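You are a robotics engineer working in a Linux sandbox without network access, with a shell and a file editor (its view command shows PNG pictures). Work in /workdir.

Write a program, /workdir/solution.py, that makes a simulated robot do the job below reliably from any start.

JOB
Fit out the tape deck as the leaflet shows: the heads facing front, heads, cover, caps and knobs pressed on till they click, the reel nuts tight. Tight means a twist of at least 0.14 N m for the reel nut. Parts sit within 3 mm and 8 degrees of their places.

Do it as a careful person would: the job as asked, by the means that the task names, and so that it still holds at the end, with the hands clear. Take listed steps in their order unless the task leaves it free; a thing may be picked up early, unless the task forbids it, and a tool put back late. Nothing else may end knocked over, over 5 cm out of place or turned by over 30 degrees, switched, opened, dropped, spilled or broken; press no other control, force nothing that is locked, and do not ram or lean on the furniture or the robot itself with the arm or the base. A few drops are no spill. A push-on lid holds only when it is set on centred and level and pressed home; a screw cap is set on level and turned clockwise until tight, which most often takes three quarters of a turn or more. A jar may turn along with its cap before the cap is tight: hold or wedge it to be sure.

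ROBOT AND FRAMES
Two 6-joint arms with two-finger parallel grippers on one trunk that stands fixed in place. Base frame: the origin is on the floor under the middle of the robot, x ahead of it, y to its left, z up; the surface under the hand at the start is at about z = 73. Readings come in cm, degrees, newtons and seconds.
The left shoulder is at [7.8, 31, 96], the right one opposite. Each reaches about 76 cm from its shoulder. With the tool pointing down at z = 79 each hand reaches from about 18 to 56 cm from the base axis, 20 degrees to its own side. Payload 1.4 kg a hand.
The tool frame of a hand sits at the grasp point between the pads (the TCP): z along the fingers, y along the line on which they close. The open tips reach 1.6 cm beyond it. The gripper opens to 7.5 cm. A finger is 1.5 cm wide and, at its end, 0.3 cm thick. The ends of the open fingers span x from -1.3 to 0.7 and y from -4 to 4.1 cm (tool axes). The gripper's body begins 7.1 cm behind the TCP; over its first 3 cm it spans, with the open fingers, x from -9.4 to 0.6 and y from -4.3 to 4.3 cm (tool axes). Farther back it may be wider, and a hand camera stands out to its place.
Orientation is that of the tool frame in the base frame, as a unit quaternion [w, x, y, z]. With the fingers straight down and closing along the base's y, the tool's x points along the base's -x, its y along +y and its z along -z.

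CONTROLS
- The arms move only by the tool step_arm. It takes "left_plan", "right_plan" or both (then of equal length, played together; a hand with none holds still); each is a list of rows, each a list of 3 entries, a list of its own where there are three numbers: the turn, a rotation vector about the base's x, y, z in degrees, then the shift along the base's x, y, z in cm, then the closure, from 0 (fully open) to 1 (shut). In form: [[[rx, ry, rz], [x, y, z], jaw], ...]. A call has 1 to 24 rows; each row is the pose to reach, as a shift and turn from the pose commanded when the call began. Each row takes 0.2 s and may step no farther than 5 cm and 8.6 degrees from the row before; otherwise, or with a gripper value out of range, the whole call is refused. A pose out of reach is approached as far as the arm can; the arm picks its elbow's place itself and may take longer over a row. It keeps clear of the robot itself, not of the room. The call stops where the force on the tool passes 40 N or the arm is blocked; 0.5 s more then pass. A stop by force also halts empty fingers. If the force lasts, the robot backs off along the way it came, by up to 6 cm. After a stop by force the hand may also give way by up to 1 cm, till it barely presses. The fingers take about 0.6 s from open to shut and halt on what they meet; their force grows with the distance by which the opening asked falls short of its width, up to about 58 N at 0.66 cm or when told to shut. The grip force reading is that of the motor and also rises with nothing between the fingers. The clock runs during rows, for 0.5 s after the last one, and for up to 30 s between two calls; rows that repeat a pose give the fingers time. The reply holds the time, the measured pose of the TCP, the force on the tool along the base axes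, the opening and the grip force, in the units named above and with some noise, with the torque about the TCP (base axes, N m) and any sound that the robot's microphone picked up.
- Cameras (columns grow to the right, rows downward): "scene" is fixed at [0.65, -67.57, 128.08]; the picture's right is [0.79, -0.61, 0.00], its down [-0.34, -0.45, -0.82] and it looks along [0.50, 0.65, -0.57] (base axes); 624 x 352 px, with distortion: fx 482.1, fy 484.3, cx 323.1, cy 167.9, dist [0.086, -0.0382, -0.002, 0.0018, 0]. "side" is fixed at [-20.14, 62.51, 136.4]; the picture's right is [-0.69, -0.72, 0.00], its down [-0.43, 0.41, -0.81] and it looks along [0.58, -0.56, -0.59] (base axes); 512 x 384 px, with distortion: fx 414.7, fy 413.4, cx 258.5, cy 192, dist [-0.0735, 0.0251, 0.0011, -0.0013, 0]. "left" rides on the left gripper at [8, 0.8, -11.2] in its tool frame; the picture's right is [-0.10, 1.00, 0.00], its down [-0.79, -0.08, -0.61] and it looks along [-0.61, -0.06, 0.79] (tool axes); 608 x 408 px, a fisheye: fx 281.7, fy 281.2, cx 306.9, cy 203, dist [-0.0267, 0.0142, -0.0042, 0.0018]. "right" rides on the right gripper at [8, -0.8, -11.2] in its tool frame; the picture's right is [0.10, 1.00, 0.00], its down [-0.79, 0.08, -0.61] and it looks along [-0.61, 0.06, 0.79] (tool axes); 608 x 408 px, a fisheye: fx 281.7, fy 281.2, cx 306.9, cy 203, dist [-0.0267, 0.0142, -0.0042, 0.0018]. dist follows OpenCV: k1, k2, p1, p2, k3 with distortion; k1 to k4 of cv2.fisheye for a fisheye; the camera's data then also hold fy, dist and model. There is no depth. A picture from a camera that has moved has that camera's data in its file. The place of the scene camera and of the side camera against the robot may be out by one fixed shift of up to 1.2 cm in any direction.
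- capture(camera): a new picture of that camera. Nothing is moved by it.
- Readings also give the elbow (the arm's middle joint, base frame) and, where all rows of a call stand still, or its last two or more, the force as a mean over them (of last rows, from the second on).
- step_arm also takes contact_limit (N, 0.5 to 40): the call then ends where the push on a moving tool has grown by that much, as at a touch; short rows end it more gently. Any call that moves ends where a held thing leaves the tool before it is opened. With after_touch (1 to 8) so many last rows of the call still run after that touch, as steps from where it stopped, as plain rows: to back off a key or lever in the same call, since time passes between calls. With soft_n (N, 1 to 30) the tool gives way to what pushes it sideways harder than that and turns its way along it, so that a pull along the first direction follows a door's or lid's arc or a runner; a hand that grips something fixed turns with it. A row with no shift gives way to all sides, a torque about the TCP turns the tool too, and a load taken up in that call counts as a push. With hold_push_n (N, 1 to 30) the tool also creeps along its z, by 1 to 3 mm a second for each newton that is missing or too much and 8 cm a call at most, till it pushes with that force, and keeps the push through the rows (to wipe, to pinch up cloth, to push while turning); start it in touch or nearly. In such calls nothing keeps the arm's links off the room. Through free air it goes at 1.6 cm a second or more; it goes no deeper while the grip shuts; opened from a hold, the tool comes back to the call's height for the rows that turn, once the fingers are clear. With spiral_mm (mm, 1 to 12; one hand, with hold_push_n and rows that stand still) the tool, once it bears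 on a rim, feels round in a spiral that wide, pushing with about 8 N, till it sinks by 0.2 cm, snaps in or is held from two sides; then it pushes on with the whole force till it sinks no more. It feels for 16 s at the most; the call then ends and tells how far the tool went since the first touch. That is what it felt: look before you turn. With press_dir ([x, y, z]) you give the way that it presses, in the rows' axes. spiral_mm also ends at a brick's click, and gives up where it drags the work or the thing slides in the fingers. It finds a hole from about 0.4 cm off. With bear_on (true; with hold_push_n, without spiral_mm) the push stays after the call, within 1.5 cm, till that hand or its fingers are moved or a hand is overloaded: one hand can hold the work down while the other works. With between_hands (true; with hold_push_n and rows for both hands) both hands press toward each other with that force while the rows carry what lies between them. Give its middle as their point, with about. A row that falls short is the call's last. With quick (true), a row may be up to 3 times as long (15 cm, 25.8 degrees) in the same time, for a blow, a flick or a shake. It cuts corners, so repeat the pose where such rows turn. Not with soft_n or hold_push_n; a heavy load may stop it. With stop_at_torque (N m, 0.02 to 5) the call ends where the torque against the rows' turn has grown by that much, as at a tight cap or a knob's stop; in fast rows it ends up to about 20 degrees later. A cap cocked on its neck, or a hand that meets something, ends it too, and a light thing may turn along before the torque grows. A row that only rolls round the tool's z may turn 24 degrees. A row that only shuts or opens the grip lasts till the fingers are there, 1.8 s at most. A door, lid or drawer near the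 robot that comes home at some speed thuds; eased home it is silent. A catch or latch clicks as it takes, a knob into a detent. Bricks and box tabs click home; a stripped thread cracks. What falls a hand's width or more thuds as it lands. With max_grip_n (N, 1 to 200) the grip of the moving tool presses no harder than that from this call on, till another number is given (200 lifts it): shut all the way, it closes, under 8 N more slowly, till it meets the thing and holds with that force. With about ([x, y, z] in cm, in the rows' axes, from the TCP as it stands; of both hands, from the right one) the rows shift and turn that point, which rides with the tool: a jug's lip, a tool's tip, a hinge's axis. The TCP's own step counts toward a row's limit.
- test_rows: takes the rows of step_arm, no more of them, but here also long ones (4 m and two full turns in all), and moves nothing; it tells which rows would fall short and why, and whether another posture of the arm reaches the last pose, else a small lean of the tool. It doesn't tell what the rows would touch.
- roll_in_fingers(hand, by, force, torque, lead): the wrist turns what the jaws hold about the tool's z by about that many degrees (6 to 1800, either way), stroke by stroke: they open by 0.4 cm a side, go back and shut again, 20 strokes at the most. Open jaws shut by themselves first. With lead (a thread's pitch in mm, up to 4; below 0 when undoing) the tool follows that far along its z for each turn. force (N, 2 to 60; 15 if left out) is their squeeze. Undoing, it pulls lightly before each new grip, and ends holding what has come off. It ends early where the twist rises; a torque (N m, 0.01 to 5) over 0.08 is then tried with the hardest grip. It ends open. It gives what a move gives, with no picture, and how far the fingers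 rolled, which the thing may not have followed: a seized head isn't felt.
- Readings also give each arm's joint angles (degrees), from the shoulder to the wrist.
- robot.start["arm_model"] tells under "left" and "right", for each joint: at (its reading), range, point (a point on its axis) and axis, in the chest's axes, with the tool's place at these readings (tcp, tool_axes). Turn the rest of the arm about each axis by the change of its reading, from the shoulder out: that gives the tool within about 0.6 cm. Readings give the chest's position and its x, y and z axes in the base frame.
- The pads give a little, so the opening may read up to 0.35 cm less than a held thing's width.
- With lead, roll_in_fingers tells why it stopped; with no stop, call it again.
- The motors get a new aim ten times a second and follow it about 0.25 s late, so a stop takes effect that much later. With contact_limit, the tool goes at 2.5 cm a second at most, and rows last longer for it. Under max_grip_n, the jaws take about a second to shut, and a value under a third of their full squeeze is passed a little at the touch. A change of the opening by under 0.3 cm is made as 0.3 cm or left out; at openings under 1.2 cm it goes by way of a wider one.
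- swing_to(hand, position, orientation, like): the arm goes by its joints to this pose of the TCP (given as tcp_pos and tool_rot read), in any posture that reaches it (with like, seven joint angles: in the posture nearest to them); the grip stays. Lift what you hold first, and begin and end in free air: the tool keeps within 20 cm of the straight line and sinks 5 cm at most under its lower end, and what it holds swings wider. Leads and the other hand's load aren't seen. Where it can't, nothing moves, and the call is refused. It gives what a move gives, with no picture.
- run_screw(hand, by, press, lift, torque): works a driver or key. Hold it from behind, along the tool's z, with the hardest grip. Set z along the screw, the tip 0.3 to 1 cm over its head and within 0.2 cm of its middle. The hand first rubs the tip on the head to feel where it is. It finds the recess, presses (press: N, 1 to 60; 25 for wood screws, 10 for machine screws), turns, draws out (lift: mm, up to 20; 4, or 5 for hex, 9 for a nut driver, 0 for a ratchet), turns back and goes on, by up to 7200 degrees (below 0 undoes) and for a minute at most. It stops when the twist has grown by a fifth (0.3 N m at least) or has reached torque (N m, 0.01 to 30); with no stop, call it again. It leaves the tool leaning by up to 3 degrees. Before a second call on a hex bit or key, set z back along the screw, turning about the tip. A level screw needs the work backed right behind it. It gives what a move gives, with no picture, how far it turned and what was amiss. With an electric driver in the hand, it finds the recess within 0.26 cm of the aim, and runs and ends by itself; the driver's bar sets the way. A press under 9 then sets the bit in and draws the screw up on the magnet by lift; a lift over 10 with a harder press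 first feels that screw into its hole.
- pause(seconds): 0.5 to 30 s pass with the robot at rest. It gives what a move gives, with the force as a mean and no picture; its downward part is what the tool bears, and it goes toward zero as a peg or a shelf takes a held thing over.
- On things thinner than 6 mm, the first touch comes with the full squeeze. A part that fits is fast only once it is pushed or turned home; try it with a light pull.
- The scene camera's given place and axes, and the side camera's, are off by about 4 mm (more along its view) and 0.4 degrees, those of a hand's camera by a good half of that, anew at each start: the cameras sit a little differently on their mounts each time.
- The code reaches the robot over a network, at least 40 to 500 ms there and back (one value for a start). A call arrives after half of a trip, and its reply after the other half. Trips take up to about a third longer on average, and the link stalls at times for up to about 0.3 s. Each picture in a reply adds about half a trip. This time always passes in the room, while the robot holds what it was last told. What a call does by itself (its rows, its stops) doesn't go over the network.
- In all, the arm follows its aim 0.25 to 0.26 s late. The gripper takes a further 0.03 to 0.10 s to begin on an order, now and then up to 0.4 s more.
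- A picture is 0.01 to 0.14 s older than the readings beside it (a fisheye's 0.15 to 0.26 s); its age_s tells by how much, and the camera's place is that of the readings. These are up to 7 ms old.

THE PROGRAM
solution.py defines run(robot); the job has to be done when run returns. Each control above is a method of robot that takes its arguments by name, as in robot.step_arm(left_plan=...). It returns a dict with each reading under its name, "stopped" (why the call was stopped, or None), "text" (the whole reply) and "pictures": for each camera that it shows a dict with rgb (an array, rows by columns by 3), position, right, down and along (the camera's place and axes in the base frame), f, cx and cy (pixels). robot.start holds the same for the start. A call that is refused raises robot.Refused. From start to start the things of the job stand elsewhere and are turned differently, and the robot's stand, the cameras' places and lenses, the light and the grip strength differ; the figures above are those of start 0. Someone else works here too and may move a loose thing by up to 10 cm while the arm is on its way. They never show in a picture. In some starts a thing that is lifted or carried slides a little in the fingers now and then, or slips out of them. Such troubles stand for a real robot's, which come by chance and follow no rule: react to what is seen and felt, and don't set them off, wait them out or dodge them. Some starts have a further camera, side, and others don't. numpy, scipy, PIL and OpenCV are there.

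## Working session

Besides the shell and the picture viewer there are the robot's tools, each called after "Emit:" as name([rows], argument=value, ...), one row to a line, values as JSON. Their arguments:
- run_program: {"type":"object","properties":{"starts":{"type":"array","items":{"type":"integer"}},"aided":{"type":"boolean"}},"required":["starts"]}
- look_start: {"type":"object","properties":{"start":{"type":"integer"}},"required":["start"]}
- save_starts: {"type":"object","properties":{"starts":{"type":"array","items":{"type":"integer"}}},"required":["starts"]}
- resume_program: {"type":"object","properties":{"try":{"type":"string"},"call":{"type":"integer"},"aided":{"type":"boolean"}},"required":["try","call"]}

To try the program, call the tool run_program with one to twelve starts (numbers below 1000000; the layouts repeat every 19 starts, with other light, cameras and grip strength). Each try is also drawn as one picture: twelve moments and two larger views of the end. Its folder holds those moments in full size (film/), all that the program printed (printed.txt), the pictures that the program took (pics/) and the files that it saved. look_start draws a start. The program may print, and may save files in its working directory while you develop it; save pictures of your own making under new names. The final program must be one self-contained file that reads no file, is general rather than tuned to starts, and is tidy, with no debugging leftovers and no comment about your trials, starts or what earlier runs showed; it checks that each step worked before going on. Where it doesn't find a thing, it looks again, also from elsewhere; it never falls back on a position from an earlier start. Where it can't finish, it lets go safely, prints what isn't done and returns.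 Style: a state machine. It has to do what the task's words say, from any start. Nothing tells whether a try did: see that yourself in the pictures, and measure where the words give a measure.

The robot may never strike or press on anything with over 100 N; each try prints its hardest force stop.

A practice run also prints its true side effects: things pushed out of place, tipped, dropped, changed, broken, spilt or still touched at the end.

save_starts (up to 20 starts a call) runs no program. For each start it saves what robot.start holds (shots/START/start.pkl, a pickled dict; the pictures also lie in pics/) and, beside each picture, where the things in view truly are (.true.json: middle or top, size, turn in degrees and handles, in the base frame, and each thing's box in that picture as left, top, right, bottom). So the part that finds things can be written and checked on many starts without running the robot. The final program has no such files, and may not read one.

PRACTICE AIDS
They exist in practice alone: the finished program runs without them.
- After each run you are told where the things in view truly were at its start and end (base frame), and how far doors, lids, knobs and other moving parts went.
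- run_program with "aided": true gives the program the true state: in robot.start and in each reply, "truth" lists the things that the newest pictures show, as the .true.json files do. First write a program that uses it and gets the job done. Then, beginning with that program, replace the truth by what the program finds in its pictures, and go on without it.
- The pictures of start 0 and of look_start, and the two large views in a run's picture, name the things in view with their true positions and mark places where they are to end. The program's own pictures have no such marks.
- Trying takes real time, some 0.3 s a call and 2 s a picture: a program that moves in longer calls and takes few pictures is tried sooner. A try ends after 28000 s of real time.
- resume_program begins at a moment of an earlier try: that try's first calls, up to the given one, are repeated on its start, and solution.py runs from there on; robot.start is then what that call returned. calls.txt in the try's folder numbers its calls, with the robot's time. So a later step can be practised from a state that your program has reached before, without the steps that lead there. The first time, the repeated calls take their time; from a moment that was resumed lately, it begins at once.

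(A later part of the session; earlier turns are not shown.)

```bash
cd /workdir; cat src/i_planning.py
```

```text
# ---------------------------------------------------------------------------------------------- room to move

# The table and the mat are sunk a little here, since the fingers have to come near them.
ROOM = Thing('room', Shape(blocks=[(*TABLE_X, *TABLE_Y, -5, TABLE_Z - 0.3), (*MAT.blocks[0, :2].ravel(), -5, -0.3),
                                   (-60, -52.0, -4, 40, -5, 90), (-60, -50.5, -4, 4, -5, 90), (-30, 30, 20, 40, -5, 27)], step=50), np.eye(4))
TRUNK = Shape([(5.5, 78, 101, 6, y) for y in (-30, 30)], [(-9, 16, -42, 42, 78, 88)], step=50)  # in the base frame
BULK = Shape(blocks=[(-9.4, 10.2, -4.3, 4.3, -24, -6), (-6.4, 0.7, -4.6, 4.6, -6, 1.5)], step=50)  # of a hand, in its tool's frame
REEL_ROOM = Shape([(6.6, -0.3, 1.9)], step=50)  # what is left to a reel on its stand, which tips at a touch
LOWEST_CORNERS = np.array([(0.7, 0, 1.55), (-0.45, 0, 1.55), (-9.4, 0, -6.6), (10.5, 0, -11.1)])


def balls(points, radius):
    points = np.reshape(points, (-1, 3))
    return np.c_[points, np.full(len(points), radius)]


def finger_balls():
    """Small balls along the faces of a finger whose inner face is at y = 0."""
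    parts = []
    for (a, b), step in zip(itertools.pairwise(np.array(FINGER)), (0.35, 0.7, 1.0)):
        for z, far, inner, outer in a + np.outer(spread(0, 1, step / (a[0] - b[0])), b - a):
            parts.append(balls(grid(spread(far, FINGER_NEAR, step), (inner, outer), (z,)), 0.25 * (step - 0.35)))
    return np.vstack(parts)


FINGER_BALLS = finger_balls()
PALM_BALLS = np.vstack([balls(grid(spread(-8.7, 0, 1.25), spread(-3.6, 3.6, 1.2), (-7.2, -8.4, -9.6)), 0.9),
                        balls(grid(spread(-2, 7.5, 1.0), (-0.6, 0.6), (-12.6,)), 1.0),
                        balls(grid((8.0, 9.5), (-1.3, 0, 1.3), (-12.1, -13.0)), 1.0), balls(grid((-4.4,), (0,), (-12, -14.5, -17)), 3.4)])


def arm_balls(arm, q, opening):
    """Balls that fill the hand and the forearm at some joint angles, as rows of a place in the world and a radius."""
    tool, points, _ = arm.calibration.frames(q)
    finger = FINGER_BALLS + (0, opening / 2, 0, 0)
    hand, wrist = np.vstack([finger, finger * (1, -1, 1, 1), PALM_BALLS]), apply(tool, (-4.4, 0, -16.6))
    return np.vstack([np.c_[apply(tool, hand[:, :3]), hand[:, 3]], balls(wrist + 5.5 * unit(points[4] - wrist), 3.8),
                      balls(points[3], 4.5), balls(np.linspace(points[2], points[3], 6), 3.5)])


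def clearance(filling, things, most=2.0):
    """The gap between a set of balls and the nearest of the things, up to a most."""
    for thing in things:
        near = filling[length(filling[:, :3] - thing.centre) < thing.shape.radius + filling[:, 3] + most]
        if len(near):
            most = min(most, (thing.distances(near[:, :3]) - near[:, 3]).min())
    return most


def obstacles(arm, *but):
    things = [t for t in arm.bench.things + arm.bench.unseen if t not in but]
    things = [Thing('reel', REEL_ROOM, t.pose) if t.kind is REELS and stand_under(t) else t for t in things]
    return things + [ROOM, Thing('trunk', TRUNK, arm.calibration.base())]


def other_hand(arm, lift=0.0):
    return [Thing('hand', BULK, pose(lift * EZ) @ other.tool) for other in arm.bench.arms if other is not arm]


def strain(arm, tools):
    """How awkward each of an array of tool poses is for an arm; infinite where it can't take it."""
    q, room = arm.calibration.joints(tools)
    wrist = np.degrees(q[:, 4:] - arm.calibration.kinematics.limits[4:].mean(1)) / (75, 130)
    return np.where(room > 1.5, np.interp(room, (1.5, 4, 10), (2.5, 0.7, 0)) + 0.7 * length(wrist) ** 2, np.inf)


def way_to(arm, tool, load=None):
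    """Joint angles through which the arm gets to a tool pose clear of all things, as low as may be, or None.

    The load is what the hand holds, as a thing whose pose is given in the tool's frame.
    """
    things, opening = obstacles(arm) + other_hand(arm), max(arm.opening, (1 - arm.closure) * FULL_OPENING)
    kinematics = arm.calibration.kinematics

    def gap(q):
        carried = [balls(apply(arm.calibration.frames(q)[0] @ load.pose, load.shape.skin), 0)] if load else []
        return clearance(np.vstack([arm_balls(arm, q, opening), *carried]), things)

    def raised(q, height):
        at, points, axes = kinematics.forward(q)
        slope = cross(axes[1], at[:3, 3] - points[1])[2]
        return tuple(np.clip(np.add(q, (0, height / slope, 0, 0, 0, 0)), *(kinematics.limits + (DEGREE, -DEGREE)).T))

    def margin(q, most):
        at = kinematics.forward(q)[0]
        return min([most] + [0.8 * free - 0.1 + 0.1 * most * length(difference(at, end) * LEVERS) for end, free in ends])

    @functools.cache
    def clear(a, b, most):
        steps = np.linspace(a, b, 2 + int(abs(np.subtract(b, a)).max() / (3.5 * DEGREE)))[1:]
        return all(gap(q) > margin(q, most) for q in [*steps[2::4], *steps])

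    start, goal = map(tuple, kinematics.solve([arm.reading, arm.calibration.reading(tool)])[0])
    ends = [(kinematics.forward(q)[0], gap(q)) for q in (start, goal)]
    rises = sorted(itertools.product((1, 4, 9, 15), repeat=2), key=sum)
    for way in [[goal]] + [[raised(start, a), raised(goal, b), goal] for a, b in rises]:
        if all(clear(a, b, 1.5) for a, b in reversed(list(itertools.pairwise([start, *way])))):
            return np.array(way)
    limits = kinematics.limits + np.outer((2, 2, 2, 2, 4, 2), (DEGREE, -DEGREE))
    limits[2, 0] = 35 * DEGREE
    ways = (explore(start, goal, limits, functools.partial(clear, most=most)) for most in (1.5, 0.6))
    return next((np.array(way) for way in ways if way), None)


def explore(start, goal, limits, clear):
    """Corners of a way between two sets of joint angles, found by growing a tree of clear steps from each; or None."""
    random, trees = np.random.default_rng(0), [{start: [start]}, {goal: [goal]}]
    for count in range(600):
        tree, other = trees[::1 if count % 2 else -1]
        root = list(tree)[random.integers(len(tree))]
        aim = np.array(next(iter(other))) - root
        step = random.normal(0, random.uniform(3, 14) * DEGREE, 6) * (0.7, 0.7, 1, 1.5, 1.5, 1.5) + aim * random.uniform(0, 0.5, 6) * (count % 3 > 0)
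        corner = tuple(np.clip(root + step, *limits.T))
        if clear(root, corner):
            tree[corner] = tree[root] + [corner]
            nearest = min(other, key=lambda q: length(np.subtract(q, corner)))
            if clear(corner, nearest):
                corners, way = (tree[corner] + other[nearest][::-1])[::1 if count % 2 else -1], [start]
                while way[-1] != goal:
                    ahead = corners[corners.index(way[-1]) + 1:]
                    way.append(next((q for q in ahead[:0:-1] if clear(way[-1], q)), ahead[0]))
                return way[1:]
    return None


def easiest(arm, tools, costs, opening, gap, things):
    """Those of an array of tool poses that an arm can take with a gap to the things, the cheapest first."""
    costs = costs + strain(arm, tools)
    for k in np.argsort(costs)[:200]:
        if np.isfinite(costs[k]) and clearance(arm_balls(arm, arm.calibration.joints(tools[k])[0][0], opening), things) > gap:
            yield tools[k]


def viewpoint(arm, place, distance, unlike=(), screens=(), slant=20):
    """A tool pose from which the arm's camera sees a place past some screens, and otherwise than from some eye points, or None."""
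    tools, costs, eye = [], [], arm.calibration.mount[:3, 3]
    for swivel, tilt, lean in itertools.product(range(-80, 81, 20), range(-30, 41, 10), (-25, 0, 25)):
        axes = hand_axes(heading(place - arm.foot) + swivel, tilt) @ turn(EX, lean)
        back = axes @ unit(np.array([0.33, 0, -1]))
        cost = ((angle_between(back, EZ) - slant) / 18) ** 2 + abs(lean) / 50
        cost += sum(4 * math.exp(-(angle_between(back, other - place) / 22) ** 2) for other in unlike)
        for farther in (0, 3, 6, 10, 15):
            tools.append(pose(place + (distance + farther) * back - axes @ eye, axes))
            costs.append(cost + 0.22 * farther)
    around = place + circle(0.9, 0, 1)[:, :3]
    clear = easiest(arm, np.array(tools), costs, FULL_OPENING, 1.6, obstacles(arm) + (other_hand(arm) + other_hand(arm, 4.0)) * bool(screens))
    rated = [(sum(t.hides(apply(tool, eye), around, 0.1).mean() for t in screens) + 0.005 * k, tool)
             for k, tool in zip(range(40 if screens else 1), clear)]
    return min([*rated, (0.7, None)], key=first)[1]


# ---------------------------------------------------------------------------------------------- planning grasps

PLAY = 0.8  # by how much the fingers open wider than a part, at the least
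SWEEP_ROOM = 0.5  # what the hand's body needs beside it to draw a head over its slot
RISE = 3.5  # how far hand and part move away from a place before they travel
BITES = [((0.1, 0, 1.05), 0.0), ((0.35, 0, 1.25), 0.15), ((0.1, 0, 1.5), 0.5), ((0.0, 0, 1.8), 1.3)]  # a part's middle in the tool's frame, and its cost


@dataclass
class Grasp:
    tool: np.ndarray  # in the part's frame
    width: float
    cost: float


def pinches(middle, closing, width, angles, cost=0.0):
    """Grasps that close along an axis through a point, from directions round that axis."""
    start = -EZ if closing[2] == 0 else EX
    axes = [turn(closing, angle) @ np.c_[cross(closing, start), closing, start] for angle in angles]
    return [Grasp(pose(middle - r @ bite, r), width, cost + extra) for r in axes for bite, extra in BITES]


@functools.cache
def grasps_of(kind):
    shape, all_round = kind.shape, range(0, 360, 10)
    if shape is REEL:
        return [Grasp(pose((-5.6, 0, 0.6), np.c_[side * EY, side * EZ, EX]), 1.2, 0.0) for side in (-1, 1)]
    if shape is HEAD:
        sides = [((0, 0, 0.95), EX, 1.96, 0.0), ((0, -0.2, 0.98), EY, 1.97, 0.4), ((0, 0, 0.655), EZ, 2.61, 1.0)]
        return [g for middle, axis, width, cost in sides for sign in (-1, 1) for g in pinches(middle, sign * axis, width, all_round, cost)]
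    if shape is COVER:
        return [g for sign in (-1, 1) for g in pinches((0, 0, 2.1), sign * EY, 3.18, all_round)]
    radius = shape.high[0]
    ends = [z for r, z0, z1, _, _ in shape.drums if r > radius - 0.05 for z in (z0, z1)]
    return pinches((0, 0, (min(ends) + max(ends)) / 2), EY, 2 * radius, all_round)


@dataclass
class Site:
    """A place where a part is or may be put, with the poses that are as good as one another there."""
    part: Thing
    rise: float = 0.0  # how far it has to go straight up to come free
    seat: 'Seat' = None
    tilts: tuple = (0,)  # of a reel
    drops: tuple = (0,)  # from how far above it may be let slide into place

    def __post_init__(self):
        kind, at = self.part.kind, self.part.pose
        spins = np.arange(0, 360, 5 if kind is REELS else 15) if kind.round else (0,)
        flips = (0, 180) if kind.reversible and not self.seat and kind is not REELS else (0,)
        choices = list(itertools.product(spins, flips, self.tilts, self.drops))
        self.poses = np.array([at @ pose(drop * EZ, turn(EZ, spin)) @ moved(np.eye(4), spin=flip * DEGREE * EX, about=kind.shape.centre)
                               @ moved(np.eye(4), spin=tilt * DEGREE * EY, about=(0, 0, 0.6) if self.seat else (-STAND.high[0], 0, 0))
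                               for spin, flip, tilt, drop in choices])
        self.costs = np.array([(tilt / 9) ** 2 * (4 if self.seat else 1) + 0.5 * drop for _, _, tilt, drop in choices])
        self.floor = at[2, 3] if at[2, 2] > 0.99 and self.rise else apply(at, kind.shape.skin)[:, 2].min()


@dataclass
class Stop:
    """How a hand stands at a site, and by which shifts it comes and goes there, empty and loaded."""
    site: Site
    pose: np.ndarray  # the part's
    tool: np.ndarray
    opening: float
    empty_way: list
    loaded_way: list
    cost: float


@dataclass
class Leg:
    """One carry of a part."""
    arm: Arm
    grasp: Grasp
    start: Stop
    end: Stop


def rough_costs(arm, site, grasps):
    """What each pose of a site (rows) with each grasp (columns) costs, but for the things around."""
    tools = site.poses[:, None] @ np.array([g.tool for g in grasps])
    costs, tools = np.full(tools.shape[:2], np.inf), tools.reshape(-1, 4, 4)
    if site.part.kind is REELS:
        extra = np.zeros(len(tools))
    else:
        heights = (tools[:, 2, :3] @ LOWEST_CORNERS.T + tools[:, 2, 3:]) - site.floor
        tilts = np.degrees(np.arctan2(-tools[:, 2, 0], -tools[:, 2, 2]))
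        extra = np.interp(heights[:, :2].min(1), (0.15, 0.35), (0.8, 0)) + 3 * abs(tools[:, 2, 1]) + ((tilts - 12) / 50) ** 2
        extra += np.interp(tilts, (40, 60), (0, 3)) * (site.seat is not None and site.part.shape is HEAD)
        overhang = 2.5 if site.seat else 4.5 * (site.floor > PLATE_Z - 0.3)
        extra[(heights[:, :2].min(1) < 0.15) | (heights.min(1) < -overhang) | (abs(tools[:, 2, 1]) > 0.2)] = np.inf
    fit = np.isfinite(extra)
    if fit.any():
        costs.ravel()[fit] = extra[fit] + np.maximum(strain(arm, tools[fit]), 0.8 * strain(arm, pose(max(RISE, site.rise + 1) * EZ) @ tools[fit]))
    return costs + site.costs[:, None]


def tightness(gap):
    return np.interp(gap, (-0.2, 0.1, 0.3, 0.6), (7, 2, 0.6, 0), left=np.inf)


def stop_at(arm, site, at, grasp, part):
    """Works out the room that a hand has at a site where it holds the part at a pose, and its ways there."""
    tool, things = at @ grasp.tool, obstacles(arm, part)
    q, own = arm.calibration.joints(tool)[0][0], Thing(part.name, part.shape, at)
    empty, loaded = arm_balls(arm, q, grasp.width + PLAY), np.vstack([arm_balls(arm, q, grasp.width), balls(apply(at, part.shape.skin), 0)])
    gap = clearance(empty, things)
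    if site.seat and part.shape is HEAD:
        gap = min(gap, clearance(empty[2 * len(FINGER_BALLS):], things) - SWEEP_ROOM)
    if gap < -0.2:
        return Stop(site, at, tool, 0, [], [], np.inf)
    things, here = [t for t in things if clearance(loaded, [t], 9) < 9], strain(arm, tool)[0]

    def best(ways, filling, own):
        rated = []
        for way in ways:
            shifts = [s for a, b in itertools.pairwise([0 * EZ, *way]) for s in np.linspace(a, b, 4)[1:] if length(s) > 0.9]
            gaps = [min(clearance(filling + (*s, 0), things, 0.6), clearance(filling + (*s, 0), own, 0.4) + 0.25) for s in shifts]
            cost = tightness(min(gaps)) + 0.3 * bool(rated) + 0.4 * max(strain(arm, np.array([pose(s) @ tool for s in way])).max() - here, 0)
            rated.append((cost, way))
            if cost < 0.7:
                break
        return min(rated, key=first)

    slants = [[RISE * (EZ + 0.4 * side)] for side in (0 * EX, EX, -EX, -EY, EY)]
    back = unit(tool[:3, 2] * (-1, -1, 0))
    empty_ways = [[3 * back, 3 * back + RISE * EZ], [3 * back + EZ]] if part.kind is REELS else [slants[0], [RISE * unit(EZ - 2 * tool[:3, 2])], *slants[1:]]
    empty_cost, empty_way = best(empty_ways, empty, [own] * (part.kind is not REELS))
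    if site.rise:
        loaded_cost, loaded_way = 0, [max(RISE * (site.seat is None), site.rise + 1) * EZ]
    else:
        loaded_cost, loaded_way = best(slants, loaded, [])
    wider = max(more for more in (0, 0.4, 0.8) if clearance(arm_balls(arm, q, grasp.width + PLAY + more), things) > min(gap, 0.5) - 0.01)
    opening = grasp.width + PLAY + wider + 1.2 * (part.kind is REELS and not site.seat)
    return Stop(site, at, tool, min(opening, FULL_OPENING), empty_way, loaded_way, max(tightness(gap), empty_cost, loaded_cost) + 0.3 * (0.8 - wider))


def route(arms, part, sites, shunned):
    """The cheapest carries from the first site to the second, by way of any of the others, and their cost.

    Tool poses like the shunned ones, which have failed before, cost more.
    """
    grasps, stops = grasps_of(part.kind), {}
    costs = [np.array([rough_costs(arm, site, grasps) + 0.25 for arm in arms]) for site in sites]
    for site, cost in zip(sites[:2], costs):
        tools = site.poses[:, None] @ np.array([g.tool for g in grasps])
        for tool in shunned:
            cost += 1.5 * np.exp(-np.sum((tools - tool)[..., :3, :] ** 2 * (4, 4, 4, 0.1), axis=(2, 3)))
    least, own = np.array([c.min(1) for c in costs]), np.array([g.cost for g in grasps]) + 2.5
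    for _ in range(500):
        to_go = np.where(np.arange(len(sites)) == 1, 0, np.inf)
        for _ in range(3 if len(sites) > 2 else 1):
            arrivals = least + to_go[:, None, None]
            departures = least + arrivals.min(0) + own
            to_go = np.minimum(to_go, departures.min((1, 2)))
        if not np.isfinite(to_go[0]):
            break
        keys, here = [], 0
        while here != 1 and len(keys) < 8:
            a, g = np.unravel_index(np.argmin(departures[here]), least.shape[1:])
            there = np.argmin(arrivals[:, a, g])
            keys, here = keys + [(s, a, np.argmin(costs[s][a, :, g]), g) for s in (here, there)], there
        if here == 1 and all(key in stops for key in keys):
            return [Leg(arms[k[1]], grasps[k[3]], stops[k], stops[end]) for k, end in zip(keys[::2], keys[1::2])], to_go[0]
        for s, a, v, g in set(keys) - set(stops):
            stop = stops[s, a, v, g] = stop_at(arms[a], sites[s], sites[s].poses[v], grasps[g], part)
            costs[s][a, v, g] += stop.cost - 0.25
            least[s, a, g] = costs[s][a, :, g].min()
    return None, np.inf


def free_sites(bench, part, apart):
    """Sites on the mat and on the deck's plate, so far apart, where a part can be put down to be taken anew."""
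    kind, size = part.kind, min(part.shape.high[:2])
    places = grid(spread(-40, 40, 1), spread(-12, 12, 1), (0,)).reshape(-1, 3)
    places[:, 2] = floor_heights(places, bench.deck)
    things = [t for t in bench.things if t is not part]
    rims = abs(abs(apply(inverse(bench.deck.pose), places)[:, :2]) - DECK.high[:2])
    free = np.min([t.distances(places + 1.3 * EZ) if t is not bench.deck else POSTS_ONLY.distances(apply(inverse(t.pose), places + 1.3 * EZ))
                   for t in things], axis=0)
    free = np.minimum(free, np.where(places[:, 2] > 0, rims.min(1) + 1.5, bench.deck.distances(places)))
    spots = []
    for k in np.argsort(-free):
        if free[k] > size + 2 and len(spots) < 72 / apart and all(length(places[k] - other) > apart for other in spots):
            spots.append(places[k])
    undersides = {HEAD: (EX, -EX, EY), COVER: (-EZ, EY)}.get(part.shape, (-EZ,) + (EX,) * int(part.pose[2, 2] < -0.5 and not kind.reversible))
    sites = []
    for spot, underside in itertools.product(spots, undersides):
        for direction in (0,) if kind.round and underside[2] else range(0, 360, 30):
            lying = Thing(part.name, part.shape, resting(part.shape, underside, spot, spot[2], direction), kind)
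            skin = apply(lying.pose, part.shape.skin)
            if (floor_heights(skin, bench.deck) == spot[2]).all() and clearance(balls(skin + 1.5 * EZ, 0), things) > 1:
                sites.append(Site(lying))
    return sites


def site_of(part):
    """The site where a loose part is."""
    return Site(part, rise=(3.5 if part.kind is REELS else 1.0) * bool(stand_under(part)), tilts=(2, 5, 8, 11, 14) if part.kind is REELS else (0,))


def pull_for(bench, part, goal):
    """The shift along the mat that best frees an upright part which stands too near a reel to be taken well; else None."""
    def carries(shift):
        return route(bench.arms, part, [Site(Thing(part.name, part.shape, pose(shift) @ part.pose, part.kind)), goal], [])

    away = min([(part.centre - t.centre) * (1, 1, 0) for t in bench.parts if t.kind is REELS], key=length, default=99 * EX)
    if length(away) > 11.5 or part.pose[2, 2] < 0.99:
        return None
    legs, cost = carries(0 * EX)
    if legs and legs[0].start.cost < 1.2:
        return None
    skin, things = apply(part.pose, part.shape.skin) + 0.2 * EZ, [t for t in bench.things if t is not part]
    shifts = [far * turn(EZ, angle) @ unit(away) for angle in range(-60, 61, 30) for far in (2.3, 3.5)]
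    shifts = [shift for shift in shifts if clearance(balls(skin + np.array([[0.5 * shift], [shift]]), 0), things) > 0.7]
    return min([(cost - 1, None)] + [(carries(shift)[1] + 0.1 * length(shift), shift) for shift in shifts], key=first)[1]


def touch_pose(arm, part, point, pull=0 * EX):
    """A tool pose in which the shut fingers' lowest edge is on a point of a part's top, with room for a pull; or None."""
    choices, things = list(itertools.product(range(0, 360, 15), range(20, 51, 5))), obstacles(arm, part)
    tools = np.array([pose(point + 0.4 * EZ, hand_axes(*choice)) @ pose(-LOWEST_CORNERS[0]) for choice in choices])
    for tool in easiest(arm, tools, [tilt / 40 for _, tilt in choices], 0, 0.5, things):
        if list(easiest(arm, (pose(pull) @ tool)[None], 0, 0, 0.5, things)):
            return pose(-0.4 * EZ) @ tool
    return None


def plan(bench, part, start, goal, shunned):
    """The carries that take a part from one site to another, or None."""
    legs, cost = route(bench.arms, part, [start, goal], shunned)
    for apart, too_dear in ((6, 7), (2, 20)):
        if cost > too_dear and part.kind is not REELS:
            legs, cost = min((legs, cost), route(bench.arms, part, [start, goal, *free_sites(bench, part, apart)], shunned), key=lambda found: found[1])
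    note('plan', part.name, round(cost, 1), [(l.arm.side, l.grasp.width, describe(l.start), describe(l.end)) for l in legs or []])  # dev
    return legs


# ---------------------------------------------------------------------------------------------- the leaflet

@dataclass(eq=False)
class Seat:
    """Where a part belongs on the deck."""
    name: str
    kind: Kind
    place: tuple  # x, y and z in the deck's frame
    entry: float  # how far above that the part meets its post or slot
    clicks: bool = False
    done: bool = False

    def pose(self, bench):
        return bench.deck.pose @ pose(self.place)

    def site(self, bench):
        options = dict(tilts=(0, 2, 4), drops=(0.2, 0.7, 1.2)) if self.kind is REELS else {}
        return Site(Thing(self.name, self.kind.shape, self.pose(bench), self.kind), self.entry, self, **options)


def leaflet():
    """The steps in their order; within a step the order is free."""
    sides, roller_posts = ('left', 'right'), {'pinch': PINCH_POST, 'left guide': GUIDE_POSTS[0], 'right guide': GUIDE_POSTS[1]}
    return [[Seat(kind.name, kind, (*slot, 0.8), 0.65, True) for kind, slot in zip(HEADS, SLOTS)],
            [Seat('capstan sleeve', SLEEVES, (*CAPSTAN, 0.4), 1.8)],
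            [Seat(f'{name} roller', PINCH_ROLLERS if name == 'pinch' else GUIDE_ROLLERS, (*post, 0.3 if name == 'pinch' else 0.4), 2.8)
             for name, post in roller_posts.items()],
            [Seat(f'cap of the {name} roller', CAPS, (*post, 2.05), 1.15, True) for name, post in roller_posts.items()],
            [Seat('head cover', COVERS, (*SLOTS[1], 0), 1.8, True)],
            [Seat(f'knob {k + 1}', KNOBS, (*post, 0.4), 1.1, True) for k, post in enumerate(KNOB_POSTS)],
            [Seat(f'{side} reel table', REEL_TABLES, (*at, 0.3), 4.4) for side, at in zip(sides, SPINDLES)],
            [Seat(f'{name} reel', REELS, (*at, 1.9), 2.8) for name, at in zip(('full', 'empty'), SPINDLES)],
            [Seat(f'{side} reel nut', NUTS, (*at, 3.1), 1.6) for side, at in zip(sides, SPINDLES)]]
```

```bash
cd /workdir; cat src/g_arm.py; cat src/h_finding.py
```

```text
# ---------------------------------------------------------------------------------------------- the arms

ROW_SHIFT, ROW_TURN, JOINT_STEP, MOST_ROWS = 4.6, 8.0, 12.0, 24
JOINT_STIFFNESS = np.array([300, 300, 300, 48, 48, 20])  # N m per radian


def rows_for(way):
    return max(length(way[:3]) / ROW_SHIFT, length(way[3:]) / DEGREE / ROW_TURN)


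def camera_pose(picture):
    return pose(picture['position'], square_axes([picture['right'], picture['down'], picture['along']]))


def hand_axes(direction, tilt):
    """The tool's axes with the fingers closing level and pointing down, but tilted toward a heading."""
    return turn(EZ, direction) @ turn(EY, -tilt) @ np.diag([-1.0, 1.0, -1.0])


class Arm:
    """One arm with its camera. It takes and gives true poses in the world."""

    def __init__(self, robot, side, bench):
        start = robot.start
        self.robot, self.side, self.bench = robot, side, bench
        self.closure, self.hand_side = 0.0, 1 if side == 'left' else -1
        self.sounds, self.parked = '', False
        self.note(start)
        self.aim = self.reading
        kinematics = Kinematics(start['arm_model'][side], pose(start['chest position'], square_axes(start['chest axes'])))
        self.calibration = Calibration(kinematics, inverse(self.reading) @ camera_pose(start['pictures'][side]))

    def note(self, reply):
        w, x, y, z = reply[f'{self.side}_tool_rot']
        self.reading = pose(reply[f'{self.side}_tcp_pos'], Rotation.from_quat([x, y, z, w]).as_matrix())
        self.opening, self.reply = reply[f'{self.side}_gripper_width'], reply
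        self.sounds += str(reply.get('heard') or '')

    @property
    def tool(self):
        return self.calibration.tool(self.reading)

    @property
    def foot(self):
        return apply(self.calibration.base(), self.calibration.kinematics.points[0])

    @property
    def stretched(self):
        """Whether the elbow is so straight that the joints' friction may read as a collision."""
        return self.calibration.kinematics.solve(self.reading)[0][0, 2] < 35 * DEGREE

    def felt(self, name):
        """The force or the torque on the tool in the world's axes."""
        return self.calibration.base()[:3, :3] @ self.reply[f'{self.side}_{name}']

    def pressing(self, tool, point, force):
        """The pose to aim at so that the soft joints push with a force (N) at a point while the tool stays at a pose."""
        _, points, axes = self.calibration.frames(self.calibration.joints(tool)[0][0])
        levers = cross(axes, point - points)
        give = levers @ force / 100 / JOINT_STIFFNESS
        return moved(tool, give @ levers, give @ axes, point)

    def play(self, rows, **options):
        """Plays rows of shifts and rotation vectors (radians) in the base frame."""
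        plan = [[np.degrees(row[3:]).round(3).tolist(), row[:3].round(3).tolist(), float(self.closure)] for row in rows]
        self.note(self.robot.step_arm(**{f'{self.side}_plan': plan}, **options))
        return self.reply

    def follow(self, path, origin, **options):
        """Plays a path of readings, in as few calls as may be, as rows that count from an origin."""
        while path:
            rows = np.array([difference(p, origin) for p in path[:MOST_ROWS]])
            jumps = np.nonzero(length(np.diff(rows[:, 3:], axis=0)) > 8.5 * DEGREE)[0]
            count = jumps[0] + 1 if len(jumps) else len(rows)
            reply = self.play(rows[:count], **options)
            if reply['stopped'] or 'out of reach' in reply['text']:
                self.aim = self.reading
                return False
            self.aim = origin = path[count - 1]
            path = path[count:]
        return True

    def move(self, *tools, pace=1.0, steady=False, wait=False, **options):
        """Moves in straight lines through true poses, if wanted after waiting for the fingers.

        The rows count from where the arm reads, which makes up for its lag; if steady, from where it last aimed.
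        """
        path = [self.aim if steady else self.reading]
        for reading in map(self.calibration.reading, tools):
            way, last = difference(reading, path[-1]), path[-1]
            count = math.ceil(max(rows_for(way), 0.01) / pace)
            path += [moved(last, *np.split(way * (k + 1) / count, 2)) for k in range(count)]
        return self.follow(path[not wait:], path[0], **options)

    def swing(self, way):
        """Moves through sets of joint angles with each joint turning evenly between them, so that none meets its end."""
        kinematics = self.calibration.kinematics
        corners = [kinematics.solve(self.reading)[0][0], *way]
        path = []
        for a, b in zip(corners, corners[1:]):
            fine = [kinematics.forward(a + (b - a) * f)[0] for f in np.linspace(0, 1, 17)]
            least = abs(b - a).max() / 16 / (JOINT_STEP * DEGREE) + 1e-6
            cost = np.cumsum([0] + [max(least, rows_for(difference(q, p))) for p, q in itertools.pairwise(fine)])
            shares = np.interp(np.linspace(0, cost[-1], math.ceil(cost[-1] * 1.03) + 1)[1:], cost, np.linspace(0, 1, 17))
            path += [kinematics.forward(a + (b - a) * f)[0] for f in shares]
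        return self.follow(path + path[-1:], self.reading)

    def miss(self, tool, points):
        """How far the worst of some points in the tool's frame is from where a pose of the tool would have it."""
        return np.max(length(apply(self.tool, points) - apply(tool, points)))

    def settle(self, tool, tolerance, tries, points=TIP):
        """Corrects what the soft joints leave over."""
        for _ in range(tries):
            if self.miss(tool, points) > tolerance:
                self.move(tool)

    def set_opening(self, opening):
        """Sets the opening that the fingers take with the next move."""
        self.closure = float(np.clip(1 - opening / FULL_OPENING, 0, 1))

    def open_to(self, opening, **options):
        self.set_opening(opening)
        self.play([np.zeros(6)], **options)

    def picture(self):
        """A view from where the camera is believed to be."""
        tool = self.tool
        time.sleep(0.2)  # a picture is a little older than the call that takes it
        return View(self.robot.capture(camera=self.side)['pictures'][self.side], tool @ self.calibration.mount, tool, hand_at(self.opening))

    def look(self, more=(), loaded=False):
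        """A view, put in its place by the marks on mat and deck if it shows enough of them past the things and some more.

        An arm that presses on something bends, so nothing is learnt about it then.
        """
        bench, calibration = self.bench, self.calibration
        doubt = calibration.doubt(self.reading) + loaded * 4 * calibration.SCATTER
        for _ in range(2):
            view = self.picture()
            fix = locate_surely(view, doubt, bench.things + list(more), bench.deck.pose, bench.deck_doubt)
            view.placed, view.trusted = fix.sound(), fix.sound() or fix.on_mat[1] + fix.on_deck[1] < 60
            if view.trusted:
                break
        note('   look', self.side, view.placed, fix.on_mat, fix.on_deck, difference(fix.camera @ inverse(calibration.mount) @ pose(TIP), view.tool @ pose(TIP))[:3])  # dev
        if view.placed:
            view.camera, view.tool = fix.camera, fix.camera @ inverse(calibration.mount)
            bench.deck.pose, bench.deck_doubt = fix.deck, fix.deck_doubt + DECK_DRIFT
            if not loaded:
                calibration.learn(self.reading, fix.camera, fix.information)
        balance(view, bench.things + list(more))
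        return view

    def find_bearings(self):
        """Finds the camera's mount, the deck and, for the first arm, the mat, from where the open hand is."""
        bench, calibration = self.bench, self.calibration
        calibration.restart(np.eye(4))
        view = self.picture()
        mount, share = fit_mount(view, calibration.mount, self.opening)
        if share > 0.55:
            calibration.mount, view.camera = mount, view.tool @ mount
        fix = find_deck(view, calibration.doubt(self.reading))
        if fix is None:
            return False
        if bench.deck is None:
            view.camera, view.tool = fix.camera, fix.camera @ inverse(calibration.mount)
            bench.deck = Thing('deck', DECK, inverse(find_mat(view, fix.deck)) @ fix.deck)
        stand = bench.deck.pose @ inverse(fix.deck)
        turned = np.kron(np.eye(2), stand[:3, :3])
        calibration.restart(stand)
        calibration.learn(self.reading, stand @ fix.camera, turned @ fix.information @ turned.T)
        return True


DECK_DRIFT = np.diag([0.02, 0.02, 0.03 * DEGREE]) ** 2


class Bench:
    """What is known of the things on the table."""

    def __init__(self):
        self.deck, self.deck_doubt = None, np.diag([0.2, 0.2, 0.5 * DEGREE]) ** 2
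        self.parts, self.arms = [], []
        self.unseen = []  # where there may be things that aren't known yet

    @property
    def things(self):
        return [self.deck] + self.parts


# ---------------------------------------------------------------------------------------------- finding the parts

LEANING = unit(np.array([0.53, 0, -1]))  # what points down of a round part that stands on the mat's edge


def floor_heights(points, deck):
    on_deck = (abs(apply(inverse(deck.pose), points)[..., :2]) < DECK.high[:2]).all(-1)
    return np.where(on_deck, PLATE_Z, np.where((abs(points[..., :2]) < MAT_OUTER).all(-1), 0.0, TABLE_Z))


def balance(view, things):
    """Notes in a view where the mat's rim is in it and what colour the mat has, as mat, table and deck show it."""
    view.mute(np.vstack([MAT_RIM, MAT_EDGE, placed(pose(TABLE_Z * EZ), MAT_EDGE)]))
    points = grid(spread(-48, 48, 2.5), spread(-18, 21, 2.5), (0,)).reshape(-1, 3)
    points[:, 2] = floor_heights(points, things[0])
    points = points[view.shows(points, things) & (length(points - view.eye) < 45)]
    view.white = np.zeros(3)
    if len(points):
        view.white = np.median(view.tints(points) - [FLOOR_TINTS[z] for z in points[:, 2]], axis=0)


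def likeness(tints, colour):
    return np.exp(-0.5 * np.sum(((tints - colour[..., :3]) / colour[..., 3:]) ** 2, axis=-1))


def colour_support(kind, at, views, things, shifts=NO_SHIFT):
    """How well the colours in the views are those of a part at this pose (0 to 1), for each shift."""
    total, count, points = np.zeros(len(shifts)), 3, apply(at, kind.spots[:, :3])
    normals = kind.spot_normals @ at[:3, :3].T
    shade = np.outer(kind.shading * (1 - normals[:, 2].clip(0)), (1, 0, 0))
    for view in views:
        shown = view.shows(points, things) & ~kind.shape.hides(apply(inverse(at), view.eye), kind.spots[:, :3], -0.03)
        if kind.mirrors:
            shown &= (points - view.eye)[:, 2] > 2 * np.sum((points - view.eye) * normals, axis=1) * normals[:, 2]
        if shown.any():
            total += likeness(view.tints_at(view.shifted(points[shown], shifts)) + shade[shown], kind.spots[shown, 3:]).sum(1)
            count += shown.sum()
    return total / count


def sights(kind, at, views, things, shifts, blur):
    """How surely the views show a part at this pose, by its edges and its colours, for each shift."""
    edges = support(kind.shape, at, views, things, shifts, blur).clip(0)
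    return edges + np.sqrt(edges * colour_support(kind, at, views, things, shifts))


def sight(kind, at, views, things):
    return sights(kind, at, views, things, NO_SHIFT, 0)[0]


def resting(shape, underside, place, floor, direction=0.0):
    """The pose of a shape that lies on a floor with its middle over a place."""
    axes = turn(EZ, direction) @ (turn(EX, 180) if underside[2] == 1 else align(underside, -EZ))
    return pose((*(place - axes @ shape.centre)[:2], floor - (shape.skin @ axes[2]).min()), axes)


def likely_poses(kind, place, deck):
    """The poses in which a part may lie about a place, in groups, the likeliest group first."""
    def poses(underside, floor):
        directions = np.arange(0, 360, min(20, 40 / kind.shape.radius)) / (2 if kind.reversible else 1)
        directions = (0,) if kind.round and abs(underside[2]) == 1 else directions
        return [resting(kind.shape, underside, place, floor, d) for d in directions]

    floors = np.unique(floor_heights(place + circle(0.8, 0, 1)[:, :3], deck))
    if kind.stand:
        yield poses(-EZ, kind.stand_height + kind.shape.low[2])
    for underside in kind.undersides:
        group = [at for floor in floors for at in poses(underside, floor)]
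        if kind.round and underside[2] == -1 and abs(max(abs(place[:2]) - MAT_OUTER)) < 2:
            group += [resting(kind.shape, LEANING, place, TABLE_Z, d) for d in range(0, 360, 90)]
        yield group


def search(kind, poses, views, things, reach):
    """The best fit of a part's shape near any of some poses, as its sight and its pose."""
    shifts = grid(*[spread(-reach, reach, max(0.15, reach / 12))] * 2, (0,)).reshape(-1, 3)
    rough = []
    for at in poses:
        scores = sights(kind, at, views[:2], things, shifts, 1.0)
        rough.append((scores.max(), pose(shifts[np.argmax(scores)]) @ at))
    rough = [at for _, at in sorted(rough, key=first, reverse=True)[:2 if len(poses) < 8 else 5]]
    fits = [refine(kind.shape, at, views, freedom_of([0.3 * EX, 0.3 * EY], [8 * EZ]), things) for at in rough]
    return max(((sight(kind, at, views, things), at) for at in fits), key=first)


def best_views(place, radius, views, things):
    """Up to three views that show the most of a place."""
    points = place + np.vstack([circle(radius, z, radius / 2)[:, :3] for z in (-0.5, 0.3)])
    merits = [(view.shows(points, things).mean() ** 2 / length(place - view.eye), view) for view in views]
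    merits = sorted(merits, key=first, reverse=True)[:3]
    return [view for merit, view in merits if merit > max(0.005, 0.53 * merits[0][0])]


def fit_at(kind, place, views, things, ways=9):
    """The part of a kind that fits best about a place, in any of the so many likeliest ways to lie."""
    views = best_views(place, kind.shape.high[0], views, things)
    around = place + circle(kind.shape.radius + 1.5, 0, 1.0)[:, :3]
    near = [t for t in things if any(view.blockers(around, [t]) for view in views)]
    best = 0.0, pose(place)
    for count, poses in zip(range(ways), likely_poses(kind, place, things[0])):
        if not views or best[0] > kind.plain + 0.15:
            break
        score, at = search(kind, poses, views, near, 0.6 + 0.4 * kind.shape.radius if kind.colours else 2.0)
        best = max(best, (score - 0.03 * min(count, 2), at), key=first)
    if best[0] > 0.5:
        at = refine(kind.shape, best[1], views, freedom_of(np.diag([0.3, 0.3, 0.15]), np.diag([5, 5, 5])), near)
        best = max(best, (sight(kind, at, views, near) - 0.06, at), key=first)
    nearest = min([length(place - view.eye) for view in views], default=0)
    on_table = (apply(best[1], kind.shape.centre)[:2] - WORK_AREA.T).prod(0).max() < 0
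    return Thing(kind.name, kind.shape, best[1], kind, best[0] * np.interp(nearest, (35, 45), (1, 0.7)) * on_table)


def overlap(a, b):
    """How deep two things reach into each other."""
    if length(a.centre - b.centre) > a.shape.radius + b.shape.radius:
        return 0.0
    return max(-p.distances(apply(q.pose, np.vstack([q.shape.skin, q.shape.centre]))).min() for p, q in ((a, b), (b, a)))


def shades(thing, place):
    """Whether a place lies in the shade under a reel, where no part is."""
    return thing.kind is REELS and length((place - thing.centre)[:2]) < 6.6 and 1 < (thing.centre - place)[2] < 4.5


def clashes(part, things):
    return any(overlap(part, t) > 0.3 or shades(t, part.centre) for t in things)


def lacking(kind, things):
    return kind.count - sum(t.kind is kind for t in things)


def surest(parts):
    return sorted(parts, key=operator.attrgetter('sight'), reverse=True)


class Survey:
    """Views of the table, laid onto level grids at the heights where parts show their colours."""

    STEP, HEIGHTS = 0.3, (1.2, 2.4, 4.2)

    def __init__(self, views, things):
        self.views, self.things, self.layers = views, [], []
        places = grid(*[np.arange(*ends, self.STEP) for ends in WORK_AREA], (0,))[:, :, 0]
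        self.size, places = places.shape[:2], places.reshape(-1, 3)
        for height in self.HEIGHTS:
            points = places + np.outer(floor_heights(places, things[0]) + height, EZ)
            for view in views:
                cells = np.nonzero(length(points - view.eye) < 42)[0]
                cells = cells[view.shows(points[cells], margin=0.3)]
                self.layers.append((height, view, cells, points[cells], view.tints(points[cells]), length(points[cells] - view.eye) ** -2))
        self.places, self.floors = places, floor_heights(places, things[0])
        for thing in things:
            self.add(thing)

    def add(self, thing):
        """Takes a thing as known: what it covers in the views tells nothing about others."""
        self.things.append(thing)
        for _, view, _, points, _, weights in self.layers:
            near = length(points - thing.centre) < thing.shape.radius + 6
            weights[near] *= ~thing.hides(view.eye, view.eye + (points[near] - view.eye) * (1 if thing.shape is DECK else 1.1), 0.05)

    def likely_places(self, kind):
        """The places that have most of a kind's colour or, if that is like the mat's, most corners; the best first."""
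        size, peaks, places = kind.shape.high[:2].mean() / self.STEP, [], []
        for level in {min(self.HEIGHTS, key=lambda h: abs(z + 0.75 * kind.shape.high[2] - h)) for z in (0, kind.stand_height)}:
            feature, total = np.zeros(len(self.places)), np.full(len(self.places), 2e-4)
            for height, view, cells, points, tints, weights in self.layers:
                if height == level:
                    matches = [likeness(tints, np.ravel(colour)) for colour in kind.colours] or [3 * sample(view.corners, view.pixels(points))]
                    feature[cells] += weights * np.max(matches, axis=0)
                    total[cells] += weights
            inner, outer = (cv2.GaussianBlur((feature / total).reshape(self.size), (0, 0), f * size) for f in (0.6, 1.6))
            blobs = inner - outer
            tops = ((blobs == cv2.dilate(blobs, np.ones((9, 9)))) & (blobs > 0.03)).ravel()
            peaks += zip(blobs.ravel()[tops] / np.where(self.floors[tops] > 0, 2.5, 1), self.places[tops] + np.outer(self.floors[tops] + level, EZ))
        for _, place in sorted(peaks, key=first, reverse=True):
            taken = any(t.distances(place[None])[0] < 0 or shades(t, place) for t in self.things)
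            places += [] if taken or any(length((place - other)[:2]) < 0.7 for other in places) else [place]
        return places

    def find(self, kinds):
        """Looks for parts of kinds that are alike. Those that show plainly are known from now on; it returns the doubtful ones."""
        places = {kind: self.likely_places(kind)[:45 if kind.round or not kind.colours else 10] for kind in kinds if lacking(kind, self.things)}
        fits = [fit_at(kind, place, self.views, self.things, 1) for kind in places for place in places[kind][:kind.count + 5]]

        def go_on(kind, more_places, ways):
            for place in more_places:
                plain = self.plain(fits)
                if lacking(kind, self.things + plain) and all(p.distances(place[None])[0] > 1 for p in plain if p.kind is kind):
                    fits.append(fit_at(kind, place, self.views, self.things, ways))

        for kind, likely in places.items():
            go_on(kind, likely[kind.count + 5:], 1)
            best = [p.centre for p in surest(fits) if p.kind is kind and all(length((p.centre - q)[:2]) > 1 for q in likely[:kind.count + 3])]
            go_on(kind, likely[:kind.count + 3] + best[:kind.count + 1] + likely[kind.count + 3:16] * (not kind.colours), 9)
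        for part in self.plain(fits):
            for thing in filter(None, (part, stand_under(part))):
                self.add(thing)
        return self.apart([p for p in fits if p.sight > 0.45 * p.kind.plain and lacking(p.kind, self.things)])

    def apart(self, fits):
        """Those fits that clash neither with a better one nor with a known thing, the best first."""
        parts = []
        for part in surest(fits):
            parts += [] if clashes(part, self.things + parts) else [part]
        return parts

    def plain(self, fits):
        parts = []
        for part in self.apart([p for p in fits if p.sight > p.kind.plain]):
            parts += [part] if lacking(part.kind, self.things + parts) else []
        return parts


def stand_under(part):
    """The holder or stand on which a part is, if it is on one."""
    kind = part.kind
    if kind.stand and part.pose[2, 2] > 0.95 and abs(part.pose[2, 3] - kind.stand_height) < 0.35:
        at = pose((*part.pose[:2, 3], 0), turn(EZ, heading(part.pose[:3, 0])))
        return Thing('stand', kind.stand, at, HOLDERS if kind.stand is HOLDER else None)
    return None


def track(part, views, things, reach=1.0):
    """The pose near a part's known one that the views show, and its sight."""
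    shape, (*_, upright) = part.shape, abs(part.pose[2, :3])
    shifts = grid(*[spread(-reach, reach, 0.1)] * 2, (0,)).reshape(-1, 3)
    scores = support(shape, part.pose, views, things, shifts, 1.0) - 0.04 * length(shifts)
    spins = [4 * EZ] * int(upright < 0.99 or not part.kind.round) + [3 * EX, 3 * EY] * int(abs(part.pose[2, :3]).max() < 0.995)
    at = refine(shape, pose(shifts[np.argmax(scores)]) @ part.pose, views, freedom_of(np.diag([0.2, 0.2, 0.06]), spins), things)
    return at, sight(part.kind, at, views, things)


def is_gone(part, view, things):
    """Whether a view shows a part's place well, but not the part."""
    others = [t for t in things if t is not part]
    if length(part.centre - view.eye) > 27 or view.shows(apply(part.pose, part.shape.skin[::3]), others, 0.4).mean() < 0.85:
        return False
    return sight(part.kind, part.pose, [view], others) < 0.3 and track(part, [view], others, 0.5)[1] < 0.42 * part.kind.plain


def wall_seen(cover, views, things):
    """How surely some views show a cover's wall on the side where its pose has it; below zero if on the other."""
    wall, total = grid(spread(-4, 4, 1), (cover.shape.high[1],), (0.7, 1.3)).reshape(-1, 3), 0.0
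    for view, side in itertools.product(views, (1, -1)):
        face = apply(cover.pose, wall * (1, side, 1))
        aspect = side * unit(view.eye - face) @ cover.pose[:3, 1]
        shown = view.shows(face, things, 0.3) & (abs(aspect - 0.5) < 0.3) & (length(view.eye - face) < 40)
        total += side * aspect[shown] @ (view.tints(face)[shown, 1] - 0.25).clip(-0.2, 0.2)
    return total


def tape_on(reel, views):
    """How much of the ring of windows in a reel's flange shows the colour of tape."""
    ring = apply(reel.pose, np.vstack([circle(radius, 1.2, 0.3)[:, :3] for radius in (3.8, 4.2, 4.6)]))
    return np.mean(np.concatenate([likeness(view.tints(ring[view.shows(ring)]), np.ravel(TAPE)) for view in views] + [[0]]))
```

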